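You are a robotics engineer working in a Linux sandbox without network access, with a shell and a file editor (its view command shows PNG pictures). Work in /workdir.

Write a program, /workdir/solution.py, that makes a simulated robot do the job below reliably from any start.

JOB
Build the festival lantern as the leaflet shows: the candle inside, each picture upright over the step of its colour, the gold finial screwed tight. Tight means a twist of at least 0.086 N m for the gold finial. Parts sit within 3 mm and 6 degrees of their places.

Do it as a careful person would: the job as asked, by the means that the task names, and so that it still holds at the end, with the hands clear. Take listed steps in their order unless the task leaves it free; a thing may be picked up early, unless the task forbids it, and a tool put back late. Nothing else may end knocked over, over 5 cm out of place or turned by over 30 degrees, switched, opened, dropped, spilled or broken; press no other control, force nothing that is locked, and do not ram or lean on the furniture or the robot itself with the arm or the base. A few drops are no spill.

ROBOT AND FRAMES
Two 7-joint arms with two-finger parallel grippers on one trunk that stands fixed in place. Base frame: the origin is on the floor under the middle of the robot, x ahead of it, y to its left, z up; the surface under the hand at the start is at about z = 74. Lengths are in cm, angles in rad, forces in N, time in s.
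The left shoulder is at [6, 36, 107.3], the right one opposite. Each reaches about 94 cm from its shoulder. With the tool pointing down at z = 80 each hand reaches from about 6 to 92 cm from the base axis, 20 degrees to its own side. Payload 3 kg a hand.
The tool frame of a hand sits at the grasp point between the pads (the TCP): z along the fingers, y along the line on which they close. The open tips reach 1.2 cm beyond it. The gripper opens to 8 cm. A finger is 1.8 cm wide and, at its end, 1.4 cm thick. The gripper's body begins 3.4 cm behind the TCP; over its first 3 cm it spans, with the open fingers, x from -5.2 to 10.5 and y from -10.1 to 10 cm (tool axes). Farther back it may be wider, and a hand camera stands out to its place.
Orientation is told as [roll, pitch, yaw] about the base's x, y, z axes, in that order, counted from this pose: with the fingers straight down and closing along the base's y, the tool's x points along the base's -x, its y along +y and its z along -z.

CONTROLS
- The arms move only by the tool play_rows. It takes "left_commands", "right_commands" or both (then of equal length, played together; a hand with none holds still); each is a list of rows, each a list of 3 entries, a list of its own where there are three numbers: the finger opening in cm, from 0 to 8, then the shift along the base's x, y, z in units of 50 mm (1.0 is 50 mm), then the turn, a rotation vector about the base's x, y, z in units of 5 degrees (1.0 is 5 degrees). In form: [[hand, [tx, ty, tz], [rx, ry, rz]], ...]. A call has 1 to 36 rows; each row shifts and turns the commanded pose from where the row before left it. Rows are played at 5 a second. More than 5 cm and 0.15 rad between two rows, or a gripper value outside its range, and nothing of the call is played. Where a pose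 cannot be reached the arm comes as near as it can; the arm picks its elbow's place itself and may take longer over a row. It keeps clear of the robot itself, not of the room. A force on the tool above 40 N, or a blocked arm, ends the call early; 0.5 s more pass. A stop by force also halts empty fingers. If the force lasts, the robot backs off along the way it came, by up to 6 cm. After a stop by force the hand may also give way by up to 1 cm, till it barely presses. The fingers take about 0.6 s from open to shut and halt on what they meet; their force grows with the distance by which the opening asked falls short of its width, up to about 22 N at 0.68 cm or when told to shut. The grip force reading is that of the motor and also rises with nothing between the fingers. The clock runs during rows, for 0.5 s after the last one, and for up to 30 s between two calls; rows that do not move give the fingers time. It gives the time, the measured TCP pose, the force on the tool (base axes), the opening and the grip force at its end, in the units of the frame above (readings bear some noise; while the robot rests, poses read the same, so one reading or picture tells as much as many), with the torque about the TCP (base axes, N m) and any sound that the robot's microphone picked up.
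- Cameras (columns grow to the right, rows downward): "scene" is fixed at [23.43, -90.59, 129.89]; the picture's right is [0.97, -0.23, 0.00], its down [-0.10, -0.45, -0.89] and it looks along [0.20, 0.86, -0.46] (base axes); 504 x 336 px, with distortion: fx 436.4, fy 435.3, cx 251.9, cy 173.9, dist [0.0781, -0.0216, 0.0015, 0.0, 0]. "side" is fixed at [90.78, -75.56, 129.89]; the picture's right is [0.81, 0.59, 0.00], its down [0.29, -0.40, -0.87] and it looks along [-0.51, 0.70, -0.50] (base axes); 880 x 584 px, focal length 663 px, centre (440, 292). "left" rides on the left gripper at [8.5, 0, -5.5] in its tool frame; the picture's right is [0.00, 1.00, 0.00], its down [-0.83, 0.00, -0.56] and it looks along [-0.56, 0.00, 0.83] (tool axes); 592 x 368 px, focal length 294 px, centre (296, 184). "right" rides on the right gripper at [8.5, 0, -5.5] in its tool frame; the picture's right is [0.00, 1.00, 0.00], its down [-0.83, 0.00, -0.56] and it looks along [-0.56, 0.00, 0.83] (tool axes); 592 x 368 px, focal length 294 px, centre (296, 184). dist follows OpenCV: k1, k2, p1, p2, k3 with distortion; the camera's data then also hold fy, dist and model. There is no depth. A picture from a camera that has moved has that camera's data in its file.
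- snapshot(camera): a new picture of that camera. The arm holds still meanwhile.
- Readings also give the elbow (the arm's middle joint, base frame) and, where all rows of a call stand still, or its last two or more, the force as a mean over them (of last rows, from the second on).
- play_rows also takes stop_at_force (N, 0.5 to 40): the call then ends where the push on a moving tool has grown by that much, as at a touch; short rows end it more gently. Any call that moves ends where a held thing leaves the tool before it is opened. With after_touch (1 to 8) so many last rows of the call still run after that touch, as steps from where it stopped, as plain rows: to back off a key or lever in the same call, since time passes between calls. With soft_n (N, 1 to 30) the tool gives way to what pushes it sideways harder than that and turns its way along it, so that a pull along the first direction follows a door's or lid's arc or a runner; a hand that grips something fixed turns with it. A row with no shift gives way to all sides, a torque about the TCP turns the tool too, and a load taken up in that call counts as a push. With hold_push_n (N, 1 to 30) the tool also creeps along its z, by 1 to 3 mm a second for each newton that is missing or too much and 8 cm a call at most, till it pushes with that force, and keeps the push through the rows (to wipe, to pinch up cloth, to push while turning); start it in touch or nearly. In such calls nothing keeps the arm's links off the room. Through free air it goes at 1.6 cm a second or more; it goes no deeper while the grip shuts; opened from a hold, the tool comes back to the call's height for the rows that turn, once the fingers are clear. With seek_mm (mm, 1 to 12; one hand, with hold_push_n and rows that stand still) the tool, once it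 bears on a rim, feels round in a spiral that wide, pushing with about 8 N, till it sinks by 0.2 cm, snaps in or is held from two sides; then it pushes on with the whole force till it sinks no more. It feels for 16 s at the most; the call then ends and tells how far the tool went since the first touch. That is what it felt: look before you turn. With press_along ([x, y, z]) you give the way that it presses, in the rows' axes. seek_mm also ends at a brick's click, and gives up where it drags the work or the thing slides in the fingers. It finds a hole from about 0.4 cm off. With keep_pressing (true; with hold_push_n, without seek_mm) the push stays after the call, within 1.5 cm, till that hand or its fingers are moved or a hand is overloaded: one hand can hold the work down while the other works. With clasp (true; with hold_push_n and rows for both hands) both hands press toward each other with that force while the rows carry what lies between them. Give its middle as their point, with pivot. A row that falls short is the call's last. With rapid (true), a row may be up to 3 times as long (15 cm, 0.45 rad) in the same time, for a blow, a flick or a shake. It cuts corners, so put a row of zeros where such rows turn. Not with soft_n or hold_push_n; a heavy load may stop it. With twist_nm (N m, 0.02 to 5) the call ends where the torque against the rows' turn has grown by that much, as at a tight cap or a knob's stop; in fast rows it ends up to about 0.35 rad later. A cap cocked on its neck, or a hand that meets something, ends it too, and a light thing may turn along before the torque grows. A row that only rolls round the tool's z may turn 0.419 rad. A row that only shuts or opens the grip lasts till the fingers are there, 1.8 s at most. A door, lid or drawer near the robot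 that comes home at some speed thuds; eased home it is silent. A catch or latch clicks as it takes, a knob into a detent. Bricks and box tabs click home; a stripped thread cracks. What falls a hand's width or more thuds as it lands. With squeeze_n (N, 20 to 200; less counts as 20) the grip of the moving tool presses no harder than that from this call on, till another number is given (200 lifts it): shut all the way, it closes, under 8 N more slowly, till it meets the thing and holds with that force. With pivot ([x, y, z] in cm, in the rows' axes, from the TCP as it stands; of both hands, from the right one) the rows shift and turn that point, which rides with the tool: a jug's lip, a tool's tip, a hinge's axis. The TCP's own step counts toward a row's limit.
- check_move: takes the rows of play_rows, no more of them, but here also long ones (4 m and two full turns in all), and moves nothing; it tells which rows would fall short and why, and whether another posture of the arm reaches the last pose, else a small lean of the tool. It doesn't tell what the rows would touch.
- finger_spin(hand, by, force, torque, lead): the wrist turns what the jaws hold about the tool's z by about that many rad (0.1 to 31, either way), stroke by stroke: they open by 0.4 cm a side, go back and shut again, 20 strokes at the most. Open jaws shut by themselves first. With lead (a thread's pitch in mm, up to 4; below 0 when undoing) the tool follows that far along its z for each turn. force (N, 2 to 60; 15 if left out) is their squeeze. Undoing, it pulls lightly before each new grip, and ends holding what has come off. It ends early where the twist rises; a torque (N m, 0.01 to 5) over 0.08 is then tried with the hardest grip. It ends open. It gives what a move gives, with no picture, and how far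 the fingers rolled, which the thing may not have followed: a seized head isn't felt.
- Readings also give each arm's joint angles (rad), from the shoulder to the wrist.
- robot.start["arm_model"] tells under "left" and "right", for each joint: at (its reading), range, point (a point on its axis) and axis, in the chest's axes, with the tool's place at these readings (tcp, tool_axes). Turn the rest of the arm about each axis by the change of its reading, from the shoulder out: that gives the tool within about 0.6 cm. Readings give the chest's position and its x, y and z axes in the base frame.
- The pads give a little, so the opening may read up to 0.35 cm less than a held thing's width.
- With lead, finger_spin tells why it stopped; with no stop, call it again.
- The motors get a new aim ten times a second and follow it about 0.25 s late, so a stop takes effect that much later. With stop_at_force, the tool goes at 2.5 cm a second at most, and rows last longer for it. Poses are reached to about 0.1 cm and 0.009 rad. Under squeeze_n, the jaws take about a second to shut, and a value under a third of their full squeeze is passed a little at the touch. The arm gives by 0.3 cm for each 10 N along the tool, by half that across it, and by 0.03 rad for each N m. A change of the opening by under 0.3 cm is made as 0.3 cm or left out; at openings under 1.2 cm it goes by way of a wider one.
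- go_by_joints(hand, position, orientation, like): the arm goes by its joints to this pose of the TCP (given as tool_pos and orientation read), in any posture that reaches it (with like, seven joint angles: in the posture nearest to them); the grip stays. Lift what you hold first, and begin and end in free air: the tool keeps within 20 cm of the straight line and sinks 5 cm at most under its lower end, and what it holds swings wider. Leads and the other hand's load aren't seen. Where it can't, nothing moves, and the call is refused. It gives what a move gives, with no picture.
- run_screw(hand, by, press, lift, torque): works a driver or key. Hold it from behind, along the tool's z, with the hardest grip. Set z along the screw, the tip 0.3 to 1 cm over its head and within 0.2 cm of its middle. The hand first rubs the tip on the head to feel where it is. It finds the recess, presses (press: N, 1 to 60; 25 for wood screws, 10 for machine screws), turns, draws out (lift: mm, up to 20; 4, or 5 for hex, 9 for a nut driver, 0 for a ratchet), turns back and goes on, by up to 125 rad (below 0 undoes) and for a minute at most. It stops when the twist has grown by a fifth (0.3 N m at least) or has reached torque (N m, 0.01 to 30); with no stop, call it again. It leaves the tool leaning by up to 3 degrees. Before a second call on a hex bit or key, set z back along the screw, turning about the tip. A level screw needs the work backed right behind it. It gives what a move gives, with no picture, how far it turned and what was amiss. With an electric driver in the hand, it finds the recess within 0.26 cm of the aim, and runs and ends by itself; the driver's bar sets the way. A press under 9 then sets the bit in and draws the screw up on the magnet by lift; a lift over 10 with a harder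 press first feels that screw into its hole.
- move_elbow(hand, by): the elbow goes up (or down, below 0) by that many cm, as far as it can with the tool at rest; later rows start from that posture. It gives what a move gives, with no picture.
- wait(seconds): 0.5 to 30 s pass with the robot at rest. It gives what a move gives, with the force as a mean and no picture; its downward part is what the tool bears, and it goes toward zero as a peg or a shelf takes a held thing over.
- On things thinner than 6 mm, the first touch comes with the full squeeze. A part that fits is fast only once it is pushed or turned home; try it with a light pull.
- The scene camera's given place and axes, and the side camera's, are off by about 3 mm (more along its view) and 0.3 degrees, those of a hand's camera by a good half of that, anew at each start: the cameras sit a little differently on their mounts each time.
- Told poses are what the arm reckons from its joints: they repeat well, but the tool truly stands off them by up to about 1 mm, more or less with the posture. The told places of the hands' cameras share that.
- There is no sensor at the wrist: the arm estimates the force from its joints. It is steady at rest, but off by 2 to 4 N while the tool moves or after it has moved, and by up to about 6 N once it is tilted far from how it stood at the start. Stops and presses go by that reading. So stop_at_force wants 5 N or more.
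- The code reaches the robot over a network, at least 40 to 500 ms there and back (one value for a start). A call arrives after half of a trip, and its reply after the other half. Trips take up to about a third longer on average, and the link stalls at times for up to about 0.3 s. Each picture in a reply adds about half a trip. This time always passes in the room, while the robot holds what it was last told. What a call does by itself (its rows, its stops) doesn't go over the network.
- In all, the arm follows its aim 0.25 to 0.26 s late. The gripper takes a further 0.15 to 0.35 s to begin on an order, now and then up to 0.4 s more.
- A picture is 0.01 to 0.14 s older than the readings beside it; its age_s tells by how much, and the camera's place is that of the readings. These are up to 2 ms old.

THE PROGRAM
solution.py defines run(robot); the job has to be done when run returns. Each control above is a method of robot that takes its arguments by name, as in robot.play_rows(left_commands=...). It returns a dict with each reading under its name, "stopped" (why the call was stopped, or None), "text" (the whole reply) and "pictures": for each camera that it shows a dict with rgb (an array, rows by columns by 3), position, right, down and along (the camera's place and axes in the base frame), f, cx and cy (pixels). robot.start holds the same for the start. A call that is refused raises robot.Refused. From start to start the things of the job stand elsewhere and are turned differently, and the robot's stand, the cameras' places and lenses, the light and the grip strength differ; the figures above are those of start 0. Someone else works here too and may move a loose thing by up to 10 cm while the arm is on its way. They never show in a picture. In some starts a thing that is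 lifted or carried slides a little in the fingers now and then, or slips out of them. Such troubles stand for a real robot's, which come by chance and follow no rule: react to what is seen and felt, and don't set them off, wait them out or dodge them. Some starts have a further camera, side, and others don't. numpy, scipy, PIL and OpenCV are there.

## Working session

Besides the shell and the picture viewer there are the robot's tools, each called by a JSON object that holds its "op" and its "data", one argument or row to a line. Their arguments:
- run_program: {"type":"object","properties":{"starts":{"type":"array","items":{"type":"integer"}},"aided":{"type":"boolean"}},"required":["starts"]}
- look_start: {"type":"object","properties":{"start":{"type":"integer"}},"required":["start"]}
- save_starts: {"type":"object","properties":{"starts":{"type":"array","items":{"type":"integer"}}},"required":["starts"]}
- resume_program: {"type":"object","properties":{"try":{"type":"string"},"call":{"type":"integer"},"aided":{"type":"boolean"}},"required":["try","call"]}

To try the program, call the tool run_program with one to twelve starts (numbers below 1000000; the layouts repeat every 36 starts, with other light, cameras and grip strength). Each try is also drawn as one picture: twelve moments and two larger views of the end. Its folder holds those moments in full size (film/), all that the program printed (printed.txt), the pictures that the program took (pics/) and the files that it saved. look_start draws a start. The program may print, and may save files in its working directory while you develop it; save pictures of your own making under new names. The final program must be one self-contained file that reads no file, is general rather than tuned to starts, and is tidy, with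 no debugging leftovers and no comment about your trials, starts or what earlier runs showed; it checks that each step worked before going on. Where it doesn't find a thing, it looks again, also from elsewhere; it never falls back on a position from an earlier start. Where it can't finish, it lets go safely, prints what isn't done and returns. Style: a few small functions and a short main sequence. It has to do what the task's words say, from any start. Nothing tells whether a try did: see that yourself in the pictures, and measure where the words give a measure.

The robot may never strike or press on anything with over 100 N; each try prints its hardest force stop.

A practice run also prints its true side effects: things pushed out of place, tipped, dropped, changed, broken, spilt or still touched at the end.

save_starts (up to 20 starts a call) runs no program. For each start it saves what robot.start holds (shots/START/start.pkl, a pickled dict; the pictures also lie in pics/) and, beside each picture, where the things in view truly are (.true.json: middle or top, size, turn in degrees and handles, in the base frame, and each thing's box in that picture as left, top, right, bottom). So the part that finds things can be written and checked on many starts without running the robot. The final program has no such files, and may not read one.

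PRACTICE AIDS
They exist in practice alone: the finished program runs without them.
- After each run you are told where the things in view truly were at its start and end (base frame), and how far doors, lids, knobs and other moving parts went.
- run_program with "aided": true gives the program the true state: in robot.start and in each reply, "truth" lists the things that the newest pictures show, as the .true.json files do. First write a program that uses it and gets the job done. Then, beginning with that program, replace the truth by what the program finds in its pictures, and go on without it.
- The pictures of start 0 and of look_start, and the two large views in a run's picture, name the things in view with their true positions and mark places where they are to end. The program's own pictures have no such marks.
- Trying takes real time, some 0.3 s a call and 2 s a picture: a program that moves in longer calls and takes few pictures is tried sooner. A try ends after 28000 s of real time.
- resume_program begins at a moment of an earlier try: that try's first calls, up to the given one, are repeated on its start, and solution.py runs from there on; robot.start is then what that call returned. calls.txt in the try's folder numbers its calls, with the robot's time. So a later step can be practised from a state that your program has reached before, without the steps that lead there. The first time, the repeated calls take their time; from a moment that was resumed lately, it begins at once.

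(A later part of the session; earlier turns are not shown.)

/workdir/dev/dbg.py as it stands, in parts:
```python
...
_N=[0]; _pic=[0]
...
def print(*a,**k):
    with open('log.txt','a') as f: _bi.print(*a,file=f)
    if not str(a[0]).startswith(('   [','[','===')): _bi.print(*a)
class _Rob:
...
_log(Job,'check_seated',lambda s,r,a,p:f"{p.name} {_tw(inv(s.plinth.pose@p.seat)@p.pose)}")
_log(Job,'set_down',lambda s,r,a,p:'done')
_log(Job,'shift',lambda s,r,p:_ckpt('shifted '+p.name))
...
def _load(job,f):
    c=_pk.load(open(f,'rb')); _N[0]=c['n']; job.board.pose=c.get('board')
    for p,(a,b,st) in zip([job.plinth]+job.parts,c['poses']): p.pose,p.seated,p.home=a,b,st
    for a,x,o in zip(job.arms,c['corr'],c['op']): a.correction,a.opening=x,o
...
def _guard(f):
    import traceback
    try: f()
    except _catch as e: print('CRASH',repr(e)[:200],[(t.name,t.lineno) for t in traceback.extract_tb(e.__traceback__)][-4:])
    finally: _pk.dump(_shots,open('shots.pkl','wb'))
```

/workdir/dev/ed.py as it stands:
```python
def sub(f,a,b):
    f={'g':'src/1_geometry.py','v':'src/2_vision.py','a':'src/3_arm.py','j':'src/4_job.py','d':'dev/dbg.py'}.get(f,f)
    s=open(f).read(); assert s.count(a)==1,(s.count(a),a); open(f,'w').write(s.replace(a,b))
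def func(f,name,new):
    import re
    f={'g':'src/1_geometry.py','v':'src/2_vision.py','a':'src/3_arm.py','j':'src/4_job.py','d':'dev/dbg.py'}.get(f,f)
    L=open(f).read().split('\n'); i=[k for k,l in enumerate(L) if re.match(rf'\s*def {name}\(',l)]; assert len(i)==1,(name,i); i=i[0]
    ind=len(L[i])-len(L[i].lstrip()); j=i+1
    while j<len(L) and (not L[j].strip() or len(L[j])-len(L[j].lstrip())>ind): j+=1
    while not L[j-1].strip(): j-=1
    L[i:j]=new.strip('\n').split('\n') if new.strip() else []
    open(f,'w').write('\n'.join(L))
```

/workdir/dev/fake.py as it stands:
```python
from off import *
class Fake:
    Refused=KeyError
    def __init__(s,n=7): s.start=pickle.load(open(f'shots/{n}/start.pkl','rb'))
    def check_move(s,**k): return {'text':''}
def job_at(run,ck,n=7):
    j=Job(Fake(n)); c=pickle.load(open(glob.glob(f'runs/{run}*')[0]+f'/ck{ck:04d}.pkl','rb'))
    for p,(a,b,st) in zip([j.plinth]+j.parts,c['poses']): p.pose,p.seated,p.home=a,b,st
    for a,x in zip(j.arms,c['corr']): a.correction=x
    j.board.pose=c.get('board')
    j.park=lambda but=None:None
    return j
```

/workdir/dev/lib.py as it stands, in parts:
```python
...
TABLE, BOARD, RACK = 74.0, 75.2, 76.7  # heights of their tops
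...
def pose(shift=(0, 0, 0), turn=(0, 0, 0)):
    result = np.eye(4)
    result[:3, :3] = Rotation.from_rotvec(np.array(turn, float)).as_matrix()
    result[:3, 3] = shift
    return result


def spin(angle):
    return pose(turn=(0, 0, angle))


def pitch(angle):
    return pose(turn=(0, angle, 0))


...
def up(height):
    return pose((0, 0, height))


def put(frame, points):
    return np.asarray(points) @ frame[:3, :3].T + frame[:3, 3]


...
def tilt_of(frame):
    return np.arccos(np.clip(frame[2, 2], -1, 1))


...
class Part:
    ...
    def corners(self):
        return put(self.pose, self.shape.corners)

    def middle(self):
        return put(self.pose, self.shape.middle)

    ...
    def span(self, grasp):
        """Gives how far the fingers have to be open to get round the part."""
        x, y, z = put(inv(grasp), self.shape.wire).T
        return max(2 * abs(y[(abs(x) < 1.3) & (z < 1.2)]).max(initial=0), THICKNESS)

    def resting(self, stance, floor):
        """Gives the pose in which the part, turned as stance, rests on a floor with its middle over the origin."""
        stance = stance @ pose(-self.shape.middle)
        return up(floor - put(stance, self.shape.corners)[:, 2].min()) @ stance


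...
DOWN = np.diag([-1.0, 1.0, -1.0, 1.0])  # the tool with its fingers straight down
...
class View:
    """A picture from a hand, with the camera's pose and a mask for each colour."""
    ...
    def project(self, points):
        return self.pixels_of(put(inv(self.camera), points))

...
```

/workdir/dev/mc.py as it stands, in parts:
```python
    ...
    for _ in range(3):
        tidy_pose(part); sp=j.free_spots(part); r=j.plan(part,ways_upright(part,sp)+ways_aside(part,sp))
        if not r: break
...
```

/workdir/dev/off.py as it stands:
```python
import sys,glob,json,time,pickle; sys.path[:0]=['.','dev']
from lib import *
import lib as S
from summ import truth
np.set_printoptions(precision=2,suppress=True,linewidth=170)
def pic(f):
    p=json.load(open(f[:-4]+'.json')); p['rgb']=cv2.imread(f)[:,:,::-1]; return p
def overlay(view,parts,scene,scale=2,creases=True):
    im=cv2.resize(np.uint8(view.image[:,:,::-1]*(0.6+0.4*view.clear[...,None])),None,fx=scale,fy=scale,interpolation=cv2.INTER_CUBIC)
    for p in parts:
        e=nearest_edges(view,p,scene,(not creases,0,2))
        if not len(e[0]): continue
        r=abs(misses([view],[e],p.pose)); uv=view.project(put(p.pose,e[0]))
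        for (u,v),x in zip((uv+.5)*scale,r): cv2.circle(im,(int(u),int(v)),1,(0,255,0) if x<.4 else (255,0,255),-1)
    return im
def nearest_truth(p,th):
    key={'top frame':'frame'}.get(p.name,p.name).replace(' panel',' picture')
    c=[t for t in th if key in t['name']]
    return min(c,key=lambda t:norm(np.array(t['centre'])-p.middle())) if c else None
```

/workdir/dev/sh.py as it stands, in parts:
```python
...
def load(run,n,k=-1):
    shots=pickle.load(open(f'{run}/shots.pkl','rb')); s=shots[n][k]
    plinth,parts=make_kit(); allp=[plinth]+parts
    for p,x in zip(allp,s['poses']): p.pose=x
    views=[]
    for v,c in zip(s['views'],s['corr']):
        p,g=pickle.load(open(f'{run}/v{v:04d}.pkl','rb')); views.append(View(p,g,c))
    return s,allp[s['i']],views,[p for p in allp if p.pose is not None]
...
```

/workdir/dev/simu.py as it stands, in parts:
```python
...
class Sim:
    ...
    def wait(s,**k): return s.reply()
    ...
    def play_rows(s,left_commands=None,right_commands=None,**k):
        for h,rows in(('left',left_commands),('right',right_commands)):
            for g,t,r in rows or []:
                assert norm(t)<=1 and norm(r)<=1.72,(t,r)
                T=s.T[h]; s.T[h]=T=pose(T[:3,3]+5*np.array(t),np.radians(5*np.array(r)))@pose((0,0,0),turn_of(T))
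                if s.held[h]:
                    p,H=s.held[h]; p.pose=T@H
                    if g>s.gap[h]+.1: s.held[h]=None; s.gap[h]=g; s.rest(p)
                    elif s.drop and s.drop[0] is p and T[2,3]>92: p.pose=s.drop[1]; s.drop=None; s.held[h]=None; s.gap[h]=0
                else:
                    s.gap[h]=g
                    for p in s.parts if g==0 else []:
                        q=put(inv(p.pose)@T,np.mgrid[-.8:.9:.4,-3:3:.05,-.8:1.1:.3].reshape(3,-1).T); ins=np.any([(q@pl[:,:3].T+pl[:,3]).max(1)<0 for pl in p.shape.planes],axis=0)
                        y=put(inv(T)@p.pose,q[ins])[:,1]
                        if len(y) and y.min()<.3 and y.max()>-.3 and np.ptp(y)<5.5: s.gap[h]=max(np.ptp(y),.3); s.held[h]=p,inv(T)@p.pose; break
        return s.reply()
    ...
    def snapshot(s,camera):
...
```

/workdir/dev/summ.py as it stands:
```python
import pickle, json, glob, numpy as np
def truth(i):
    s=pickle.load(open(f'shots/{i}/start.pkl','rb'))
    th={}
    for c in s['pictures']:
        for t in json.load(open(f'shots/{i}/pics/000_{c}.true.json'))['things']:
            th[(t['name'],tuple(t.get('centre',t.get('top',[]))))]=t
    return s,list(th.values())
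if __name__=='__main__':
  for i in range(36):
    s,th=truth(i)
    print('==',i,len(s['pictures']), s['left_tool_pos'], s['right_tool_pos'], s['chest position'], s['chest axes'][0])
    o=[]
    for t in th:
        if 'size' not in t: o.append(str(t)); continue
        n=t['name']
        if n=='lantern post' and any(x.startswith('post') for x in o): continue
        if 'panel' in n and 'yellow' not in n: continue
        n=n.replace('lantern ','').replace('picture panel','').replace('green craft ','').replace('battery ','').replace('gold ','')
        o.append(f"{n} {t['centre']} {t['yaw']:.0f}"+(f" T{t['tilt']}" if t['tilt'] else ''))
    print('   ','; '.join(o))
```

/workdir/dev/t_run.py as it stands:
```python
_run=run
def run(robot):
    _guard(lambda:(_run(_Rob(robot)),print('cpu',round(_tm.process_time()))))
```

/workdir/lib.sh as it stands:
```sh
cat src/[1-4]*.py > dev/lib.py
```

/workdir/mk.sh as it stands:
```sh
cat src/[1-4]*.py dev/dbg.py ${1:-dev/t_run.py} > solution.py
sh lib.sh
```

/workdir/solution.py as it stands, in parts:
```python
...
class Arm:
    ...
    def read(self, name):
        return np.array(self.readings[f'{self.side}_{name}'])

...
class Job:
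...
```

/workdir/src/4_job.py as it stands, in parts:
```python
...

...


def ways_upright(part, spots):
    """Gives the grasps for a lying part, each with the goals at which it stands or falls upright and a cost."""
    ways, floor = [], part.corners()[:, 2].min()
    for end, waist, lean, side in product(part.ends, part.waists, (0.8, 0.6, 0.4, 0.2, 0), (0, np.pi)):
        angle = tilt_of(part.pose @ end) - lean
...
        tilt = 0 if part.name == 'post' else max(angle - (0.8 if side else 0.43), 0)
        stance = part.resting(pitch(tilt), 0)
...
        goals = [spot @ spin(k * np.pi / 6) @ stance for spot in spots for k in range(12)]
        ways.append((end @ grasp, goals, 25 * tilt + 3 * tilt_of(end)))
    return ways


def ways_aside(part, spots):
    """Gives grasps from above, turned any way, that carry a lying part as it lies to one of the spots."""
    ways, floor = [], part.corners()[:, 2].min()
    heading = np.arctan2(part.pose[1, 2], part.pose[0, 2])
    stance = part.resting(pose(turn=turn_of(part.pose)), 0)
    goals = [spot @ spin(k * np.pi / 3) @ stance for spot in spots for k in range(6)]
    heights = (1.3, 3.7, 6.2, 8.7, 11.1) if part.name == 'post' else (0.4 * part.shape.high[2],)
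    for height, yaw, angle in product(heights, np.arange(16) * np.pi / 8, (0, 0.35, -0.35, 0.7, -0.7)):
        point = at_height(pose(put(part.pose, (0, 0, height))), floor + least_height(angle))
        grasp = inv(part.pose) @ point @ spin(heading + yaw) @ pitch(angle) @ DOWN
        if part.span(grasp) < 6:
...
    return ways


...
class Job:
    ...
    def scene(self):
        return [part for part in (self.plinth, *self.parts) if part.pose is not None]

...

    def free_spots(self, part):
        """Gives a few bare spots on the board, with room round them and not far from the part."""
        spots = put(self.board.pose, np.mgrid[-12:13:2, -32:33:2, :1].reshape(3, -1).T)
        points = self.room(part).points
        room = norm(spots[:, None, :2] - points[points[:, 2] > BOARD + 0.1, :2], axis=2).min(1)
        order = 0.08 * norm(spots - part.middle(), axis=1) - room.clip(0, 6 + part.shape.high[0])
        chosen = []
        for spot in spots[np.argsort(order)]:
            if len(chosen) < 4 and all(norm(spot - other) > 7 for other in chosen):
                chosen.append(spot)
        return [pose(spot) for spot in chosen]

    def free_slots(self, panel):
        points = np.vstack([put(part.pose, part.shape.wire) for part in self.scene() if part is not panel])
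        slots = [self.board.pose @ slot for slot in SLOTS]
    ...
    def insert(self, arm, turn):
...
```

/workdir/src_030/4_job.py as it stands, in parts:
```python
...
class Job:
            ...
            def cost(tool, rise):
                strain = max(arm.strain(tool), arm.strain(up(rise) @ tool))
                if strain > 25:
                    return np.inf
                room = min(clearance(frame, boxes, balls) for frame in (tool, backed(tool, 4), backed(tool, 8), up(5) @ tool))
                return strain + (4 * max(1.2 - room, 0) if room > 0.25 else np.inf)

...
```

```bash
cd /workdir && cat > /tmp/e.py <<'E'
import sys,re; sys.path.insert(0,'dev')
from ed import *
func('j','ways_upright','''
def least_height(lean):
    """Gives how high over the floor the TCP of a leaning hand has to be."""
    return 1.2 * np.cos(lean) + abs(np.sin(lean)) + 0.45


def ways_upright(part, spots):
    """Gives the grasps for a lying part, each with the goals at which it stands or falls upright and a cost."""
    ways, floor = [], part.corners()[:, 2].min()
    for end, waist, lean, side in product(part.ends, part.waists, (0.8, 0.6, 0.4, 0.2, 0), (0, np.pi)):
        angle = tilt_of(part.pose @ end) - lean
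        rise = max(floor + least_height(lean) - put(part.pose @ end, (0, 0, waist))[2], 0)
        grasp = pose((-rise, 0, waist)) @ pitch(-angle) @ spin(side) @ DOWN
        tilt = 0 if part.name == 'post' else max(angle - (0.8 if side else 0.43), 0)
        stance = part.resting(pitch(tilt), 0)
        stance = up(max(least_height(angle - tilt) - (stance @ grasp)[2, 3], 0)) @ stance @ inv(end)
        goals = [spot @ spin(k * np.pi / 6) @ stance for spot in spots for k in range(12)]
        ways.append((end @ grasp, goals, 25 * tilt + 3 * tilt_of(end)))
    return ways
''')
sub('j',"floor + 1.8)","floor + least_height(angle))")
sub('j',"ways.append((grasp, goals, 30 + 3 * part.span(grasp)))","ways.append((grasp, goals, 35 + 3 * part.span(grasp)))")
E
python /tmp/e.py; sh mk.sh; OMP_NUM_THREADS=1 timeout 400 python dev/mc.py 12 30 0 > /tmp/r1.txt 2>&1 & OMP_NUM_THREADS=1 timeout 400 python dev/mc.py 0 40 1 > /tmp/r2.txt 2>&1; wait; cat /tmp/r1.txt /tmp/r2.txt
```

```text
none ['aside', 'aside', 'aside'] 23 52.0 [ -4. -10.] [ 0.8 -0.4 -0.4] plinth [16. -4.]
none ['aside', 'aside', 'aside'] 23 52.0 [ -6. -10.] [ 0.9 -0.   0.4] plinth [28. -4.]
none [] 4 48.0 [-3. -7.] [ 0.4 -0.8 -0.4] plinth [ 7. -9.]
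finial 3 of 30 5.2 s each Counter({('aside', 'up'): 13, ('up',): 10, ('aside', 'aside', 'up'): 4, ('aside', 'aside', 'aside'): 2, (): 1})
none [] 17 42.0 [-13.  14.] [-0.2 -1.   0. ] plinth [-14. -19.]
none [] 30 62.0 [ -6. -14.] [ 0. -1.  0.] plinth [14. -7.]
none ['aside', 'aside', 'aside'] 32 47.0 [-11.  11.] [0.  0.9 0.4] plinth [-11. -12.]
none [] 1 42.0 [-16. -27.] [-0.2 -1.   0. ] plinth [15. 21.]
candle 4 of 40 3.0 s each Counter({('up',): 19, ('aside', 'up'): 16, (): 3, ('aside', 'aside', 'aside'): 1, ('aside', 'aside', 'up'): 1})
```

```bash
cd /workdir && cat > /tmp/e.py <<'E'
import sys,re; sys.path.insert(0,'dev')
from ed import *
sub('j',"        ways.append((end @ grasp, goals, 25 * tilt + 3 * tilt_of(end)))","        if tilt < 0.75:\n            ways.append((end @ grasp, goals, 25 * tilt + 3 * tilt_of(end)))")
func('j','free_spots','''
    def free_spots(self, part):
        """Gives a few bare spots on the board, well away from tall things and not far from the part."""
        spots = put(self.board.pose, np.mgrid[-10:13:2, -30:31:2, :1].reshape(3, -1).T)
        points = self.room(part).points
        points = points[points[:, 2] > BOARD + 0.3]
        room = (norm(spots[:, None, :2] - points[:, :2], axis=2) - 0.7 * (points[:, 2] - BOARD)).min(1)
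        order = 0.08 * norm(spots - part.middle(), axis=1) - room.clip(None, 6 + part.shape.high[0])
        chosen = []
        for spot in spots[np.argsort(order)]:
            if len(chosen) < 4 and all(norm(spot - other) > 7 for other in chosen):
                chosen.append(spot)
        return [pose(spot) for spot in chosen]
''')
E
python /tmp/e.py; sh mk.sh; OMP_NUM_THREADS=1 timeout 500 python dev/mc.py 12 40 0 > /tmp/r1.txt 2>&1 & (OMP_NUM_THREADS=1 timeout 250 python dev/mc.py 0 40 1; OMP_NUM_THREADS=1 timeout 300 python dev/mc.py 2 40 1) > /tmp/r2.txt 2>&1; wait; cat /tmp/r1.txt /tmp/r2.txt
```

```text
none [] 4 48.0 [-3. -7.] [ 0.4 -0.8 -0.4] plinth [ 7. -9.]
finial 1 of 40 4.8 s each Counter({('aside', 'up'): 26, ('up',): 13, (): 1})
none [] 17 42.0 [-13.  14.] [-0.2 -1.   0. ] plinth [-14. -19.]
none [] 30 62.0 [ -6. -14.] [ 0. -1.  0.] plinth [14. -7.]
none ['aside', 'aside', 'aside'] 32 47.0 [-11.  11.] [-0.4  0.9  0. ] plinth [-33.   6.]
none [] 1 42.0 [-16. -27.] [-0.2 -1.   0. ] plinth [15. 21.]
none ['aside', 'aside', 'aside'] 32 47.0 [-4.  8.] [-0.9  0.5  0. ] plinth [-0. 11.]
candle 5 of 40 3.0 s each Counter({('up',): 18, ('aside', 'up'): 17, (): 3, ('aside', 'aside', 'aside'): 2})
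none [] 12 48.0 [-6. 17.] [ 1.  -0.2  0. ] plinth [-13.  12.]
none [] 18 51.0 [-4.  5.] [-0.1  1.   0. ] plinth [ -5. -10.]
none [] 31 42.0 [-5. 23.] [0.2 1.  0. ] plinth [-24. -11.]
post 3 of 40 3.4 s each Counter({('up',): 27, ('aside', 'up'): 10, (): 3})
```

```bash
cd /workdir && cat > res.sh <<'E'
# res.sh run ckpt [tail]: builds a dev program that resumes from a checkpoint
sh lib.sh
cat src/[1-4]*.py dev/dbg.py > solution.py
python - "$1" "$2" >> solution.py <<'PY'
import sys,glob,base64,pickle
f=sorted(glob.glob(f'runs/{sys.argv[1]}*'))[0]+f'/ck{int(sys.argv[2]):04d}.pkl'
print(f"_CK={base64.b64encode(open(f,'rb').read())!r}")
print(f"_AM={base64.b64encode(pickle.dumps(pickle.load(open('shots/0/start.pkl','rb'))['arm_model']))!r}")
PY
cat dev/hd.py ${3:-dev/t_res.py} >> solution.py
E
cat > dev/hd.py <<'E'
def _resume(robot):
    import base64
    open('ck.pkl','wb').write(base64.b64decode(_CK))
    r=_Rob(robot); r.start=dict(robot.start); r.start.update({k:v for k,v in robot.wait(seconds=0.5).items() if k!='pictures'})
    if 'arm_model' not in r.start: r.start['arm_model']=_pk.loads(base64.b64decode(_AM))
    job=Job(r); _load(job,'ck.pkl'); _N[0]+=1; return job
E
cat > dev/t_res.py <<'E'
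_run=run
def run(robot):
    global Job
    job=_resume(robot); job.get_ready=lambda:None; Job=lambda r:job
    _guard(lambda:_run(robot))
E
grep -n "_log(Job" dev/dbg.py | cut -c1-60 | head -20 >/dev/null; sed -i "s/^_log(Job,'set_down'/_log(Job,'confirm',lambda s,r,a,p,h:f'{p.name} {_tw(inv(s.seat_of(p))@p.pose)}')\n_log(Job,'set_down'/" dev/dbg.py
(OMP_NUM_THREADS=1 S=a timeout 550 python dev/simu.py 6 0 33.7 -2.7 4.7 1.57 > /tmp/sa.txt 2>&1 & OMP_NUM_THREADS=1 S=b timeout 550 python dev/simu.py 9 2 45 22 0.3 1.57 > /tmp/sb.txt 2>&1; wait); tail -n 6 /tmp/sa.txt; tail -n 6 /tmp/sb.txt; grep -E 'shifted|SETB' runs/sim[ab]/log.txt | head -20 | cut -c1-150
```

```text
The lantern is built and the finial is tight.
cpu 103
off seat: []
The lantern is built and the finial is tight.
cpu 78
off seat: []
runs/sima/log.txt:=== checkpoint 326 shifted finial
runs/sima/log.txt:=== checkpoint 350 shifted finial
```

```bash
cd /workdir && sed -i 's/T\[2,3\]>92/T[2,3]>p.grip+BOARD+3/' dev/simu.py && sh res.sh 043_start42 39 && python -c "import ast;ast.parse(open('solution.py').read())" && sed -n 36,42p runs/043_start42/calls.txt | cut -c1-120
```

```text
36 69.1 s play_rows
37 69.2 s snapshot
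38 71.2 s play_rows
39 71.2 s snapshot
40 100.5 s play_rows
41 103.4 s play_rows
42 103.4 s snapshot
```

{"op": "resume_program", "data": {
  "try": "043_start42",
  "call": 39,
  "aided": true
}}

```text
start 42: the program ran to its end; ended at 1005 s after 484 calls; force stops 0; side effects: none; picture: runs/044_start42/film.png
truly, at the start (base frame, cm): lantern plinth middle [48.6, 2.0, 76.4], turned 105.0 degrees; battery candle middle [32.5, 1.3, 77.8], turned 178.0 degrees; lantern post middle [33.5, 36.3, 81.4], turned -90.0 degrees; lantern post middle [33.5, 30.3, 81.4], turned -90.0 degrees; lantern post middle [33.5, 24.3, 81.4], turned -90.0 degrees; lantern post middle [33.5, 18.3, 81.4], turned -90.0 degrees; yellow picture panel middle [32.5, -12.2, 80.4], turned 0.0 degrees; blue picture panel middle [32.5, -17.8, 80.4], turned 0.0 degrees; orange picture panel middle [32.5, -23.4, 80.4], turned 0.0 degrees; purple picture panel middle [32.5, -29.0, 80.4], turned 0.0 degrees; top frame middle [51.0, 21.6, 79.3], turned -90.0 degrees; large roof middle [49.9, -23.3, 76.7], turned -71.0 degrees; small roof middle [46.1, 41.4, 76.5], turned 48.0 degrees; gold finial middle [22.1, 0.5, 75.0], turned -114.0 degrees; lantern leaflet middle [75.2, 27.5, 87.3], turned -85.0 degrees; green craft board middle [42.5, 3.8, 75.3], turned -90.0 degrees
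truly, at the end (base frame, cm): lantern plinth middle [48.6, 2.0, 76.4], turned 104.0 degrees; battery candle middle [48.7, 1.9, 79.4], turned -90.0 degrees; lantern post middle [52.2, 8.1, 82.8], turned -167.0 degrees; lantern post middle [42.5, 5.6, 82.8], turned -167.0 degrees; lantern post middle [54.7, -1.6, 82.8], turned -167.0 degrees; lantern post middle [45.0, -4.1, 82.8], turned -77.0 degrees; yellow picture panel middle [53.5, 3.1, 82.8], turned 103.0 degrees; blue picture panel middle [47.4, 6.9, 82.8], turned 14.0 degrees; orange picture panel middle [43.8, 0.7, 82.8], turned 104.0 degrees; purple picture panel middle [49.7, -2.9, 82.8], turned 13.0 degrees; top frame middle [48.6, 2.0, 92.4], turned -77.0 degrees; large roof middle [48.6, 2.0, 91.1], turned 13.0 degrees; small roof middle [48.6, 2.0, 94.0], turned 13.0 degrees; gold finial middle [48.6, 2.0, 97.0], turned 53.0 degrees; yellow t-shirt middle [61.6, -46.1, 75.2], its own corners (two of the hem, then the upper outer ends) [[49.1, -39.0, 74.2], [50.4, -38.7, 75.2], [59.2, -47.2, 75.6], [59.7, -48.8, 74.5]], the middle of its top edge [51.9, -53.3, 74.9], 25% lying open
Setback: the finial left the fingers.
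The lantern is built and the finial is tight.
```

```bash
cd /workdir; grep -E 'candle|STOP|set_down' runs/044_start42/log.txt | head -n 34 | cut -c1-185; echo ...; grep -A200 'checkpoint.*small roof' runs/044_start42/log.txt | grep -E 'finial|STOP|lower|set_down' | cut -c1-185
```

```text
   [50] fit candle d=[-0.043  0.01   0.312  0.007  0.005 -0.007] out=0.07/399 det=0.19/755 | err [15.03  4.74  2.72] yaw 22.0 tilt 0.4/90
   [50] search candle 1.47 at [33.801 -2.633 77.165] tilt 89.6 yaw -95.7 | err [0.1  0.07 0.06] yaw 2.3 tilt 89.6/90
   [54] search candle 1.44 at [33.661 -2.541 77.206] tilt 89.8 yaw -94.4 | err [-0.04  0.16  0.11] yaw 3.6 tilt 89.8/90
[54] inspect candle at [33.661 -2.541 77.206] tilt 90 slope 0 board [42.547  4.328 75.121 -0.001  0.001 -0.002] | err [-0.04  0.16  0.11] yaw -0.2 tilt 89.8/90
[55] plan candle: right take [34.2 -2.6 77.2] lean 0 yaw 127 strain 0.0 give [32.7  1.9 77. ] lean 0 yaw 67 strain 0.0
   [59] search candle 1.45 at [33.613 -2.535 77.136] tilt 89.8 yaw -94.8 | err [-0.09  0.17  0.04] yaw 3.2 tilt 89.8/90
   [64] fit candle d=[-0.044 -0.02   0.048  0.001  0.005  0.005] out=0.69/90 det=0.67/165 | err [-0.13  0.2   0.01] yaw 0.6 tilt 89.9/90
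   [67] fit candle (held) d=[ 0.154 -0.099  0.244 -0.005  0.012  0.   ] out=0.77/47 det=0.53/117 | err [-0.15  0.18  0.03] yaw 0.6 tilt 89.6/88
   [70] fit candle (held) d=[-0.261 -0.032  0.199  0.031  0.001  0.016] out=0.89/49 det=0.54/120 | err [0.06 0.17 0.05] yaw -0.6 tilt 91.6/92
[75] set_down done
=== checkpoint 75 shifted candle
   [81] search candle 1.55 at [32.661  2.271 77.21 ] tilt 89.5 yaw -154.3 | err [ 0.16 -0.03  0.11] yaw 3.7 tilt 89.5/90
[81] inspect candle at [32.661  2.271 77.21 ] tilt 90 slope 0 board [42.68   3.678 75.113 -0.     0.001 -0.003] | err [ 0.16 -0.03  0.11] yaw -0.3 tilt 89.5/90
[82] plan candle: left take [32.9  1.6 77.3] lean 23 yaw -68 strain 1.0 give [32.4  1.7 77.6] lean 46 yaw -180 strain 4.9
   [86] search candle 1.60 at [32.615  2.185 77.115] tilt 89.6 yaw 106.6 | err [ 0.12 -0.12  0.02] yaw -5.4 tilt 89.6/90
   [90] fit candle d=[ 0.005 -0.005  0.007 -0.001 -0.003  0.002] out=0.69/98 det=0.64/166 | err [ 0.12 -0.11  0.02] yaw 0.1 tilt 89.5/90
   [92] fit candle d=[-0.002 -0.029 -0.005 -0.     0.002 -0.002] out=0.73/111 det=0.65/183 | err [ 0.14 -0.1   0.01] yaw -0.1 tilt 89.6/90
   [95] fit candle (held) d=[-0.04   0.043  0.009  0.012  0.024  0.001] out=0.86/73 det=0.72/118 | err [ 0.12 -0.13 -0.03] yaw 0.0 tilt 90.6/90
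   [98] fit candle (held) d=[ 0.029 -0.053  0.04  -0.019 -0.01  -0.001] out=0.94/73 det=0.81/118 | err [ 0.11 -0.    0.01] yaw 33.0 tilt 20.2/20
[103] set_down done
=== checkpoint 103 shifted candle
   [109] search candle 1.69 at [31.606  1.713 77.705] tilt 0.5 yaw -17.2 | err [ 0.11 -0.09 -0.19] yaw 17.8 tilt 0.5/0
[109] inspect candle at [31.606  1.713 77.705] tilt 0 slope 90 board [42.633  3.551 75.078  0.001  0.    -0.004] | err [ 0.11 -0.09 -0.19] yaw -42.2 tilt 0.0/0
[110] plan candle: left take [31.6  1.7 77.8] lean 0 yaw -107 strain 0.0 give [48.7  2.1 80.1] lean 0 yaw -76 strain 0.0
   [114] search candle 1.65 at [31.643  1.726 77.767] tilt 0.5 yaw -110.0 | err [ 0.14 -0.07 -0.13] yaw 15.0 tilt 0.5/0
   [118] fit candle d=[-0.057 -0.058  0.029  0.    -0.004 -0.01 ] out=0.95/126 det=0.70/211 | err [ 0.11  0.01 -0.1 ] yaw 14.4 tilt 0.2/0
   [120] fit candle d=[-0.038  0.045 -0.03   0.    -0.003 -0.007] out=0.96/128 det=0.69/213 | err [ 0.17  0.04 -0.13] yaw 14.0 tilt 0.2/0
   [123] fit candle (held) d=[ 0.199  0.029 -0.059  0.008 -0.015  0.   ] out=0.91/104 det=0.65/165 | err [ 0.07 -0.11 -0.11] yaw 14.5 tilt 1.2/0
   [127] fit candle (held) d=[-0.035 -0.016  0.015 -0.003  0.002 -0.   ] out=0.94/103 det=0.73/164 | err [ 0.14 -0.19 -0.18] yaw 14.3 tilt 0.5/1
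   [135] fit candle d=[ 0.073  0.003 -0.046  0.008 -0.056 -0.004] out=0.97/145 det=0.73/254 | err [ 0.14  0.   -0.06] yaw 14.2 tilt 3.1/4
[135] check_seated candle [ 0.073  0.003 -0.046  0.008 -0.056 -0.004]
=== checkpoint 135 candle
   [354] STOP stopped in row 10 (left hand): the force on the tool changed by as much as was asked; the  [([-0.4, -0.1, 0.5], [48.71, 1.91, 94.28])] None
[447] set_down done
...
   [425] search finial 1.58 at [22.128  0.554 75.313] tilt 112.0 yaw -81.3 | err [0.03 0.05 0.31] yaw 32.7 tilt 112.0/111
[425] inspect finial at [22.128  0.554 75.313] tilt 112 slope 22 board [42.556  4.214 75.124  0.002  0.002 -0.004] | err [0.03 0.05 0.31] yaw 25.4 tilt 112.0/111
[427] plan finial: left take [23.3  0.6 76.2] lean 46 yaw -179 strain 4.4 give [52.  31.3 77.1] lean 25 yaw -60 strain 1.2
   [432] search finial 1.42 at [22.175  0.518 74.918] tilt 111.7 yaw -178.0 | err [ 0.08  0.02 -0.08] yaw 26.0 tilt 111.7/111
   [436] fit finial d=[-0.193 -0.012 -0.086 -0.004 -0.009 -0.008] out=0.95/87 det=0.80/133 | err [0.08 0.02 0.14] yaw 25.7 tilt 111.1/111
   [439] fit finial (held) d=[-0.207 -0.002  0.012  0.006 -0.016  0.001] out=0.49/54 det=0.88/92 | err [ 0.08 -0.04  0.1 ] yaw 26.6 tilt 110.8/111
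   [442] fit finial (held) d=[ 0.039  0.004  0.024 -0.001  0.005 -0.001] out=0.48/53 det=1.00/91 | err [ 0.04  0.02 -0.01] yaw 44.9 tilt 41.9/42
[445] lower left -0.10 f [-0.3  2.  -1. ] posts [0, 0, 0, 0]
[447] set_down done
=== checkpoint 447 shifted finial
   [453] search finial 1.72 at [52.128 31.275 76.587] tilt 0.2 yaw -15.3 | err [ 0.23 -0.12 -0.21] yaw -9.3 tilt 0.2/0
[453] inspect finial at [52.128 31.275 76.587] tilt 0 slope 90 board [42.607  3.966 75.117  0.001  0.002  0.001] | err [ 0.23 -0.12 -0.21] yaw -39.3 tilt 0.0/0
[454] plan finial: left take [52.1 31.3 76.7] lean 0 yaw -45 strain 0.0 give [48.8  1.9 97.5] lean 0 yaw -76 strain 0.0
   [458] search finial 1.71 at [51.959 31.412 76.781] tilt 0.3 yaw -42.0 | err [ 0.06  0.01 -0.02] yaw -36.0 tilt 0.3/0
   [462] fit finial d=[ 0.085  0.011 -0.026  0.    -0.003  0.002] out=0.83/116 det=0.45/239 | err [ 0.13 -0.03 -0.04] yaw -35.9 tilt 0.2/0
   [465] fit finial (held) d=[-0.03   0.007 -0.016  0.005 -0.004  0.001] out=0.63/76 det=0.58/184 | err [ 0.12 -0.03 -0.06] yaw -36.2 tilt 0.6/0
   [466] STOP stopped in row 8 (left hand): the held thing left the tool; the commanded pose is now the  [([1.2, -0.4, -0.4], [51.94, 31.43, 98.84])] None
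[466] line_up SETBACK the finial left the fingers
[466] install SETBACK the finial left the fingers
Setback: the finial left the fingers.
   [475] fit finial d=[-0.286 -0.096  0.82  -0.003  0.001  0.003] out=0.06/225 det=0.30/513 | err [ -2.91 -29.9   21.36] yaw 25.7 tilt 0.2/0
   [475] search finial 1.68 at [52.045 31.494 76.951] tilt 2.5 yaw -35.8 | err [ 0.14 -0.11  0.15] yaw -24.8 tilt 2.5/0
   [480] search finial 1.71 at [52.11  31.482 76.71 ] tilt 0.2 yaw -1.2 | err [ 0.21 -0.12 -0.09] yaw 9.8 tilt 0.2/0
[480] inspect finial at [52.11  31.482 76.71 ] tilt 0 slope 90 board [42.637  3.703 75.115  0.001  0.002  0.003] | err [ 0.21 -0.12 -0.09] yaw -20.2 tilt 0.0/0
[481] plan finial: left take [52.1 31.5 76.9] lean 7 yaw -61 strain 0.1 give [48.8  2.  97.8] lean 7 yaw -75 strain 0.1
   [485] search finial 1.70 at [51.991 31.518 76.81 ] tilt 0.2 yaw -59.7 | err [ 0.09 -0.08  0.01] yaw 41.3 tilt 0.2/0
   [489] fit finial d=[ 0.02   0.011 -0.055  0.002 -0.002  0.003] out=0.79/121 det=0.57/243 | err [ 0.11 -0.09 -0.04] yaw 41.5 tilt 0.1/0
   [492] fit finial (held) d=[-0.072 -0.005 -0.066 -0.002 -0.004 -0.001] out=0.64/85 det=0.66/195 | err [ 0.16 -0.03 -0.05] yaw 41.0 tilt 0.5/0
   [495] fit finial (held) d=[ 0.01  -0.001 -0.007 -0.001 -0.     0.001] out=0.69/82 det=0.62/195 | err [ 0.1  -0.09 -0.08] yaw 40.5 tilt 0.7/1
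[498] lower left 0.04 f [0.1 0.1 2. ] posts [0, 0, 0, 0]
   [501] fit finial d=[-0.027 -0.003  0.245 -0.004  0.004  0.015] out=0.95/105 det=0.61/246 | err [ 0.09 -0.12 -0.09] yaw 41.8 tilt 0.2/0
[501] check_seated finial [ 0.024  0.059  0.517 -0.004  0.004  0.026]
=== checkpoint 501 finial
   [505] fit finial d=[ 0.127 -0.002  0.3   -0.007  0.011 -0.005] out=0.96/202 det=0.60/486 | err [ 0.08 -0.11 -0.06] yaw 40.9 tilt 0.2/0
[505] confirm finial [ 0.129 -0.001  0.55  -0.007  0.011 -0.005]
   [509] fit finial d=[ 0.     0.007  0.01  -0.     0.001 -0.006] out=0.82/95 det=0.67/218 | err [ 0.07 -0.11 -0.05] yaw 40.6 tilt 0.1/0
   [511] fit finial d=[ 0.004 -0.024 -0.014  0.001  0.001 -0.007] out=0.77/97 det=0.60/230 | err [ 0.1  -0.1  -0.06] yaw 40.2 tilt 0.1/0
   [514] STOP the twist at the wrist rose to the torque asked for [] None
   [520] fit finial d=[-0.038 -0.06  -0.256 -0.012  0.015  0.003] out=0.96/169 det=0.58/466 | err [ 0.18 -0.07 -0.1 ] yaw -38.8 tilt 0.7/0
[520] confirm finial [-0.037 -0.059 -0.006 -0.012  0.015  0.003]
The lantern is built and the finial is tight.
```

```bash
cd /workdir && grep -A14 -m1 '\[127\] fit candle' runs/044_start42/log.txt | cut -c1-185; grep -h -E 'fit candle d' runs/04[23]_start*/log.txt | grep -B0 -E 'out=0\.[89]' | awk '{print $1,$(NF-1),$NF}' | tr '\n' ';' | cut -c1-1500; echo; grep -h -B3 'check_seated candle' runs/04[23]_start*/log.txt | grep -E 'lower|check_seated' | cut -c1-120; python - <<'E'
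import pickle,numpy as np,cv2,glob
d='runs/044_start42'
fs=sorted(glob.glob(d+'/v*.pkl')); fs=[f for f in fs if 128<int(f[-8:-4])<=150]; print(fs)
for f in sorted(glob.glob(d+'/v*.pkl')):
    n=int(f[-8:-4])
    if 128<n<300:
        t=pickle.load(open(f,'rb'))[0]['truth']; t=t['things'] if isinstance(t,dict) else t
        print([(n,x['centre'],x['tilt']) for x in t if 'candle' in x['name']],end=' ') if n%5==0 else 0
E
```

```text
   [127] fit candle (held) d=[-0.035 -0.016  0.015 -0.003  0.002 -0.   ] out=0.94/103 det=0.73/164 | err [ 0.14 -0.19 -0.18] yaw 14.3 tilt 0.5/1
   [127] fit lantern d=[-0.076  0.081 -0.141  0.     0.003  0.001] out=0.85/252 det=0.83/653 | err [ 0.06 -0.01 -0.05] yaw -0.6 tilt 0.1/0
   [129] fit lantern d=[-0.01  -0.043  0.062 -0.     0.001  0.   ] out=0.87/248 det=0.84/643 | err [ 0.1  -0.01  0.01] yaw -0.6 tilt 0.2/0
   [131] fit lantern d=[-0.025 -0.003 -0.042 -0.     0.     0.   ] out=0.85/254 det=0.81/656 | err [ 0.11 -0.04 -0.03] yaw -0.5 tilt 0.2/0
[131] line_up off [ 0.059  0.038  1.031 -0.003  0.    -0.003] f [-1.   0.6 -0.3]
[132] lower left -0.00 f [-1.5 -0.9  1.6] posts [0, 0, 0, 0]
   [135] fit candle d=[ 0.073  0.003 -0.046  0.008 -0.056 -0.004] out=0.97/145 det=0.73/254 | err [ 0.14  0.   -0.06] yaw 14.2 tilt 3.1/4
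[135] check_seated candle [ 0.073  0.003 -0.046  0.008 -0.056 -0.004]
=== checkpoint 135 candle
[136] plan post: left take [33.7 36.3 86.8] lean 15 yaw -0 strain 1.8 give [52.3  8.1 88.7] lean 15 yaw -76 strain 0.4
   [140] search post 1.54 at [33.601 36.283 81.423] tilt 0.1 yaw 0.0 | err [ 0.1  -0.02  0.02] yaw 0.0 tilt 0.1/0
   [144] fit post d=[ 0.057 -0.025 -0.143 -0.002  0.003 -0.004] out=0.91/63 det=0.84/88 | err [ 0.17 -0.03 -0.12] yaw -0.2 tilt 0.2/0
   [147] fit post (held) d=[ 0.058  0.025 -0.193  0.003 -0.004 -0.   ] out=0.87/56 det=0.89/74 | err [ 0.13 -0.09 -0.16] yaw -0.1 tilt 0.4/0
[147] pick gap 1.78 force 23.5
   [150] fit post (held) d=[-0.002 -0.005  0.024  0.    -0.003  0.004] out=0.62/56 det=0.85/74 | err [ 0.09 -0.08 -0.16] yaw 0.5 tilt 0.7/0
[27] tilt 0.3/0;[29] tilt 0.2/0;[43] tilt 1.1/1;-- -- --;[73] tilt 0.9/1;-- -- --;[23] tilt 0.2/0;[37] tilt 1.5/2;-- -- --;[24] tilt 0.2/0;[26] tilt 0.2/0;[38] tilt 0.9/1;-- -- --;[25] tilt 0.3/0;[27] tilt 0.3/0;[39] tilt 1.5/2;-- -- --;[24] tilt 0.3/0;[36] tilt 1.5/3;-- -- --;[49] tilt 0.4/1;-- -- --;[24] tilt 0.2/0;[26] tilt 0.3/0;-- -- --;[49] tilt 0.3/0;[51] tilt 0.3/0;[64] tilt 2.8/3;-- -- --;[39] tilt 2.3/3;-- -- --;[23] tilt 0.5/0;[39] tilt 3.6/4;-- -- --;[26] tilt 0.3/0;[44] tilt 2.0/2;

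[40] lower left -0.24 f [0.6 0.2 0.4] posts [0, 0, 0, 0]
[43] check_seated candle [ 0.101 -0.022 -0.02  -0.005 -0.019  0.002]
[70] lower left -0.03 f [-0.3  0.9  0.7] posts [0, 0, 0, 0]
[73] check_seated candle [-0.028 -0.035 -0.095 -0.009  0.008  0.02 ]
[34] lower left -0.02 f [-1.   2.   2.6] posts [0, 0, 0, 0]
[37] check_seated candle [ 0.023  0.005 -0.1   -0.003 -0.024 -0.015]
[35] lower left -0.08 f [ 1.1 -0.1  1.7] posts [0, 0, 0, 0]
[38] check_seated candle [ 0.068  0.032 -0.022 -0.001 -0.015 -0.008]
[36] lower left -0.18 f [ 2.8 -0.5  3.2] posts [0, 0, 0, 0]
[39] check_seated candle [-0.013 -0.03  -0.078 -0.011 -0.023 -0.008]
[33] lower left 0.03 f [ 0.7 -1.7  1.7] posts [0, 0, 0, 0]
[36] check_seated candle [ 0.012 -0.    -0.083  0.009  0.026  0.043]
[46] lower left -0.06 f [0.7 2.7 0. ] posts [0, 0, 0, 0]
[49] check_seated candle [ 0.002 -0.049 -0.083 -0.004  0.002  0.009]
[61] lower left -0.08 f [0.3 2.  2.5] posts [0, 0, 0, 0]
[64] check_seated candle [ 0.053  0.056 -0.063  0.028 -0.03   0.   ]
[36] lower left -0.05 f [ 0.6  0.8 -1.6] posts [0, 0, 0, 0]
[39] check_seated candle [-0.015 -0.046 -0.121 -0.041  0.01  -0.012]
[36] lower left -0.12 f [-1.6  0.7  1. ] posts [0, 0, 0, 0]
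[39] check_seated candle [ 0.138  0.015 -0.085  0.016 -0.064  0.002]
[41] lower left -0.17 f [0.2 2.  0.8] posts [0, 0, 0, 0]
[44] check_seated candle [ 0.106  0.004 -0.015 -0.014 -0.032  0.015]
['runs/044_start42/v0129.pkl', 'runs/044_start42/v0131.pkl', 'runs/044_start42/v0135.pkl', 'runs/044_start42/v0138.pkl', 'runs/044_start42/v0140.pkl', 'runs/044_start42/v0144.pkl', 'runs/044_start42/v0147.pkl', 'runs/044_start42/v0150.pkl']
[(135, [48.6, 1.9, 79.4], 4)] [(140, [48.6, 1.9, 79.4], 4)] [(150, [48.6, 1.9, 79.4], 4)] [(165, [48.6, 1.9, 79.4], 4)] [(180, [48.6, 1.9, 79.4], 4)] [(210, [48.6, 1.9, 79.4], 4)] [(215, [48.6, 1.9, 79.4], 4)] [(225, [48.6, 1.9, 79.4], 4)] [(240, [48.6, 1.9, 79.4], 4)] [(245, [48.6, 1.9, 79.4], 4)] [(260, [48.6, 1.9, 79.4], 4)] [(265, [48.6, 1.9, 79.4], 4)] [(290, [48.7, 1.9, 79.4], 4)] [(295, [48.7, 1.9, 79.4], 4)] 
```

```bash
cd /workdir && cat > dev/y.py <<'E'
from off import *
d='runs/044_start42'; c=pickle.load(open(d+'/ck0135.pkl','rb')); P=c['poses'][0][0]; ims=[]
for n in (54,79,107,112,135,140):
    try: p,g=pickle.load(open(f'{d}/v{n:04d}.pkl','rb'))
    except: continue
    v=View(p,g,c['corr'][0]); u=v.project(put(P,(0,0,2))); r=v.focal*3.6/norm(v.camera[:3,3]-P[:3,3])
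    M=np.array([[190/r,0,190-u[0]*190/r],[0,190/r,190-u[1]*190/r]])
    ims.append(cv2.warpAffine(np.uint8(255*(v.image[...,::-1]/255)**.6),M,(380,380),flags=cv2.INTER_CUBIC))
while len(ims)<6: ims.append(ims[0]*0)
cv2.imwrite('pics/a.png',np.vstack([np.hstack(ims[:3]),np.hstack(ims[3:])]))
E
python dev/y.py; python - <<'E'
import pickle,glob
for d in sorted(glob.glob('/workdir/runs/0[34][0-4]_start*')):
    for f in sorted(glob.glob(d+'/v*.pkl'))[::-1]:
        t=pickle.load(open(f,'rb'))[0].get('truth') or []; t=t['things'] if isinstance(t,dict) else t
        c=[x for x in t if 'candle' in x['name']]; p=[x for x in t if 'plinth' in x['name']]
        if c and p: print(d[-11:],[round(a-b,1) for a,b in zip(c[0]['centre'],p[0]['centre'])],c[0]['tilt'],end='; '); break
E
```

```text
/030_start0 [0.1, 0.0, 3.0] 1; /030_start2 [0.0, 0.1, 3.0] 4; /030_start3 [0.1, -0.1, 3.0] 4; /030_start5 [0.0, 0.0, 3.0] 5; /031_start5 [0.0, 0.1, 3.0] 5; /033_start0 [0.0, 0.1, 3.0] 4; /033_start1 [-16.8, -17.7, 0.7] 22; /033_start3 [0.1, -0.1, 2.9] 3; 033_start30 [0.0, 0.1, 2.9] 2; 033_start33 [0.0, -0.1, 3.0] 4; /033_start5 [0.0, 0.0, 3.0] 4; /033_start6 [0.0, 0.0, 3.0] 3; /033_start8 [0.1, 0.1, 2.9] 3; 040_start33 [-19.3, -1.5, 1.4] 0; 041_start33 [-19.3, -1.5, 1.4] 0; /042_start0 [0.0, 0.1, 2.9] 3; /042_start1 [0.0, 0.0, 3.1] 1; 042_start33 [0.0, 0.1, 2.9] 2; /042_start6 [0.0, 0.0, 3.0] 2; /042_start7 [0.0, 0.1, 3.0] 2; /042_start9 [-0.1, -0.1, 3.0] 3; 043_start37 [0.0, 0.1, 3.1] 1; 043_start42 [-14.9, -4.7, 0.7] 90; 043_start49 [0.0, 0.0, 3.0] 3; 043_start55 [0.0, -0.1, 3.0] 3; 043_start66 [0.0, 0.1, 3.0] 5; 043_start67 [0.1, 0.1, 3.0] 2; 044_start42 [0.1, -0.1, 3.0] 4; 
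```

View /workdir/pics/a.png

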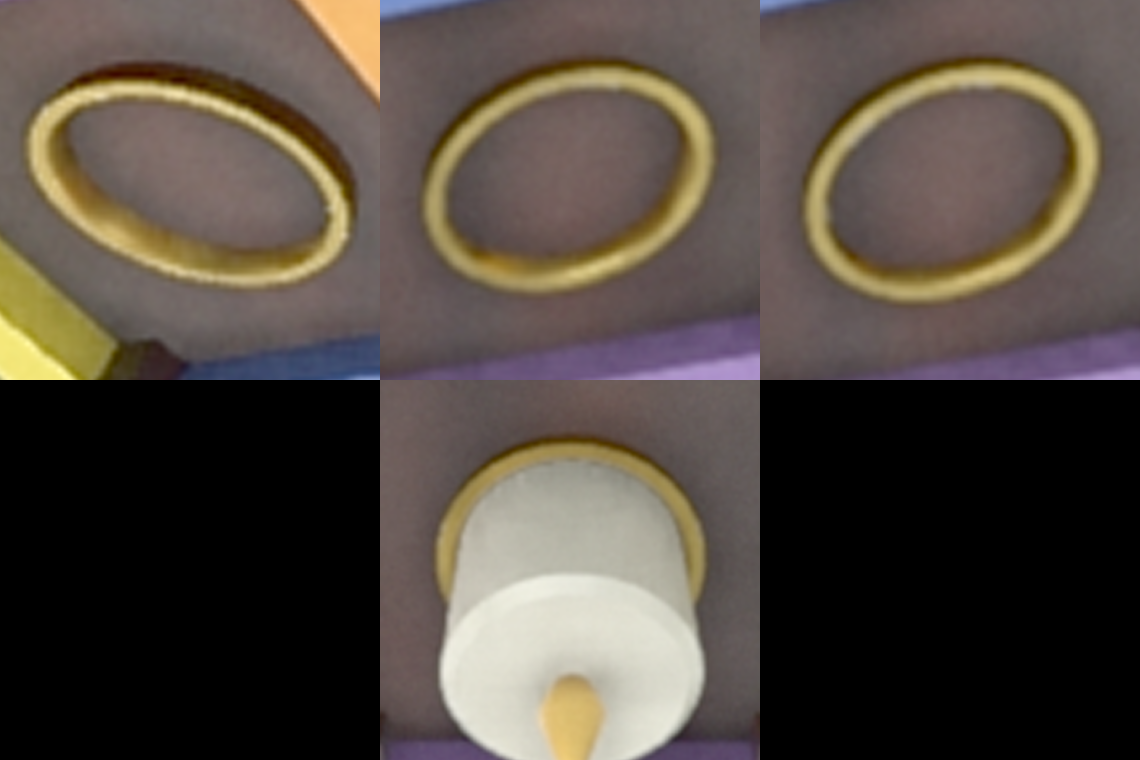

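```bash
cd /workdir && grep -n -E 'line_up|lower' runs/043_start66/log.txt | head -n 3; sed -n 30,38p runs/043_start66/calls.txt; python - <<'E'
import json,glob
d=json.load(open(glob.glob('/workdir/shots/0/pics/*scene.true.json')[0]))
for t in d['things'] if isinstance(d,dict) else d:
    if any(k in t['name'] for k in ('candle','plinth')): print(t)
if isinstance(d,dict): print({k:v for k,v in d.items() if k!='things'})
E
cat > solution.py <<'E'
import numpy as np
def run(robot):
    s=robot.start; h='left' if s['left_finger_gap']<5 else 'right'
    def show(tag):
        r=robot.snapshot(camera=h); t=r['truth']; t=t['things'] if isinstance(t,dict) else t
        print(tag,[(x['centre'],x['tilt']) for x in t if 'candle' in x['name'] or 'plinth' in x['name']],q[h+'_tool_pos'],q[h+'_wrist_force'],q['stopped'] and q['stopped'][:40])
    def play(rows,**k): return robot.play_rows(**{h+'_commands':rows},**k)
    Z=[0,0,0]; q=robot.wait(seconds=.5); show('start')
    for k in range(5):
        q=play([[0,[0,0,-.03],Z]]*(6 if k==0 else 1)+[[0,Z,Z]]*3); show(f'down {k}')
        if q[h+'_wrist_force'][2]>12: break
    q=play([[0,Z,Z]]*8,hold_push_n=10); show('push')
    q=play([[5.8,Z,Z]]*3); show('open')
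    q=play([[5.8,[0,0,.3],Z]]*4); show('up')
    q=robot.wait(seconds=10); show('later')
E
```

```text
30:[35] line_up off [ 0.022  0.066  0.979 -0.002 -0.001 -0.001] f [-0.3  0.3 -0.6]
31:[36] lower left -0.12 f [-1.6  0.7  1. ] posts [0, 0, 0, 0]
45:[59] line_up off [ 0.045  0.006  1.59  -0.002  0.002  0.001] f [0.1 0.5 0.9]
30 67.1 s play_rows
31 67.4 s snapshot
32 68.8 s play_rows
33 69.2 s snapshot
34 70.5 s play_rows
35 70.9 s snapshot
36 73.5 s play_rows
37 75.4 s play_rows
38 77.2 s play_rows
{'name': 'lantern plinth', 'centre': [48.5, -6.2, 76.4], 'size': [15.0, 15.0, 2.4], 'yaw': -90.0, 'tilt': 0, 'foot_top_z': [75.2, 77.6], 'box': [240, 182, 319, 228]}
{'name': 'battery candle', 'centre': [27.1, 20.7, 77.8], 'size': [3.8, 3.8, 5.3], 'yaw': -80.0, 'tilt': 0, 'foot_top_z': [75.2, 80.5], 'box': [169, 149, 184, 170]}
{'time_s': 0.0}
```

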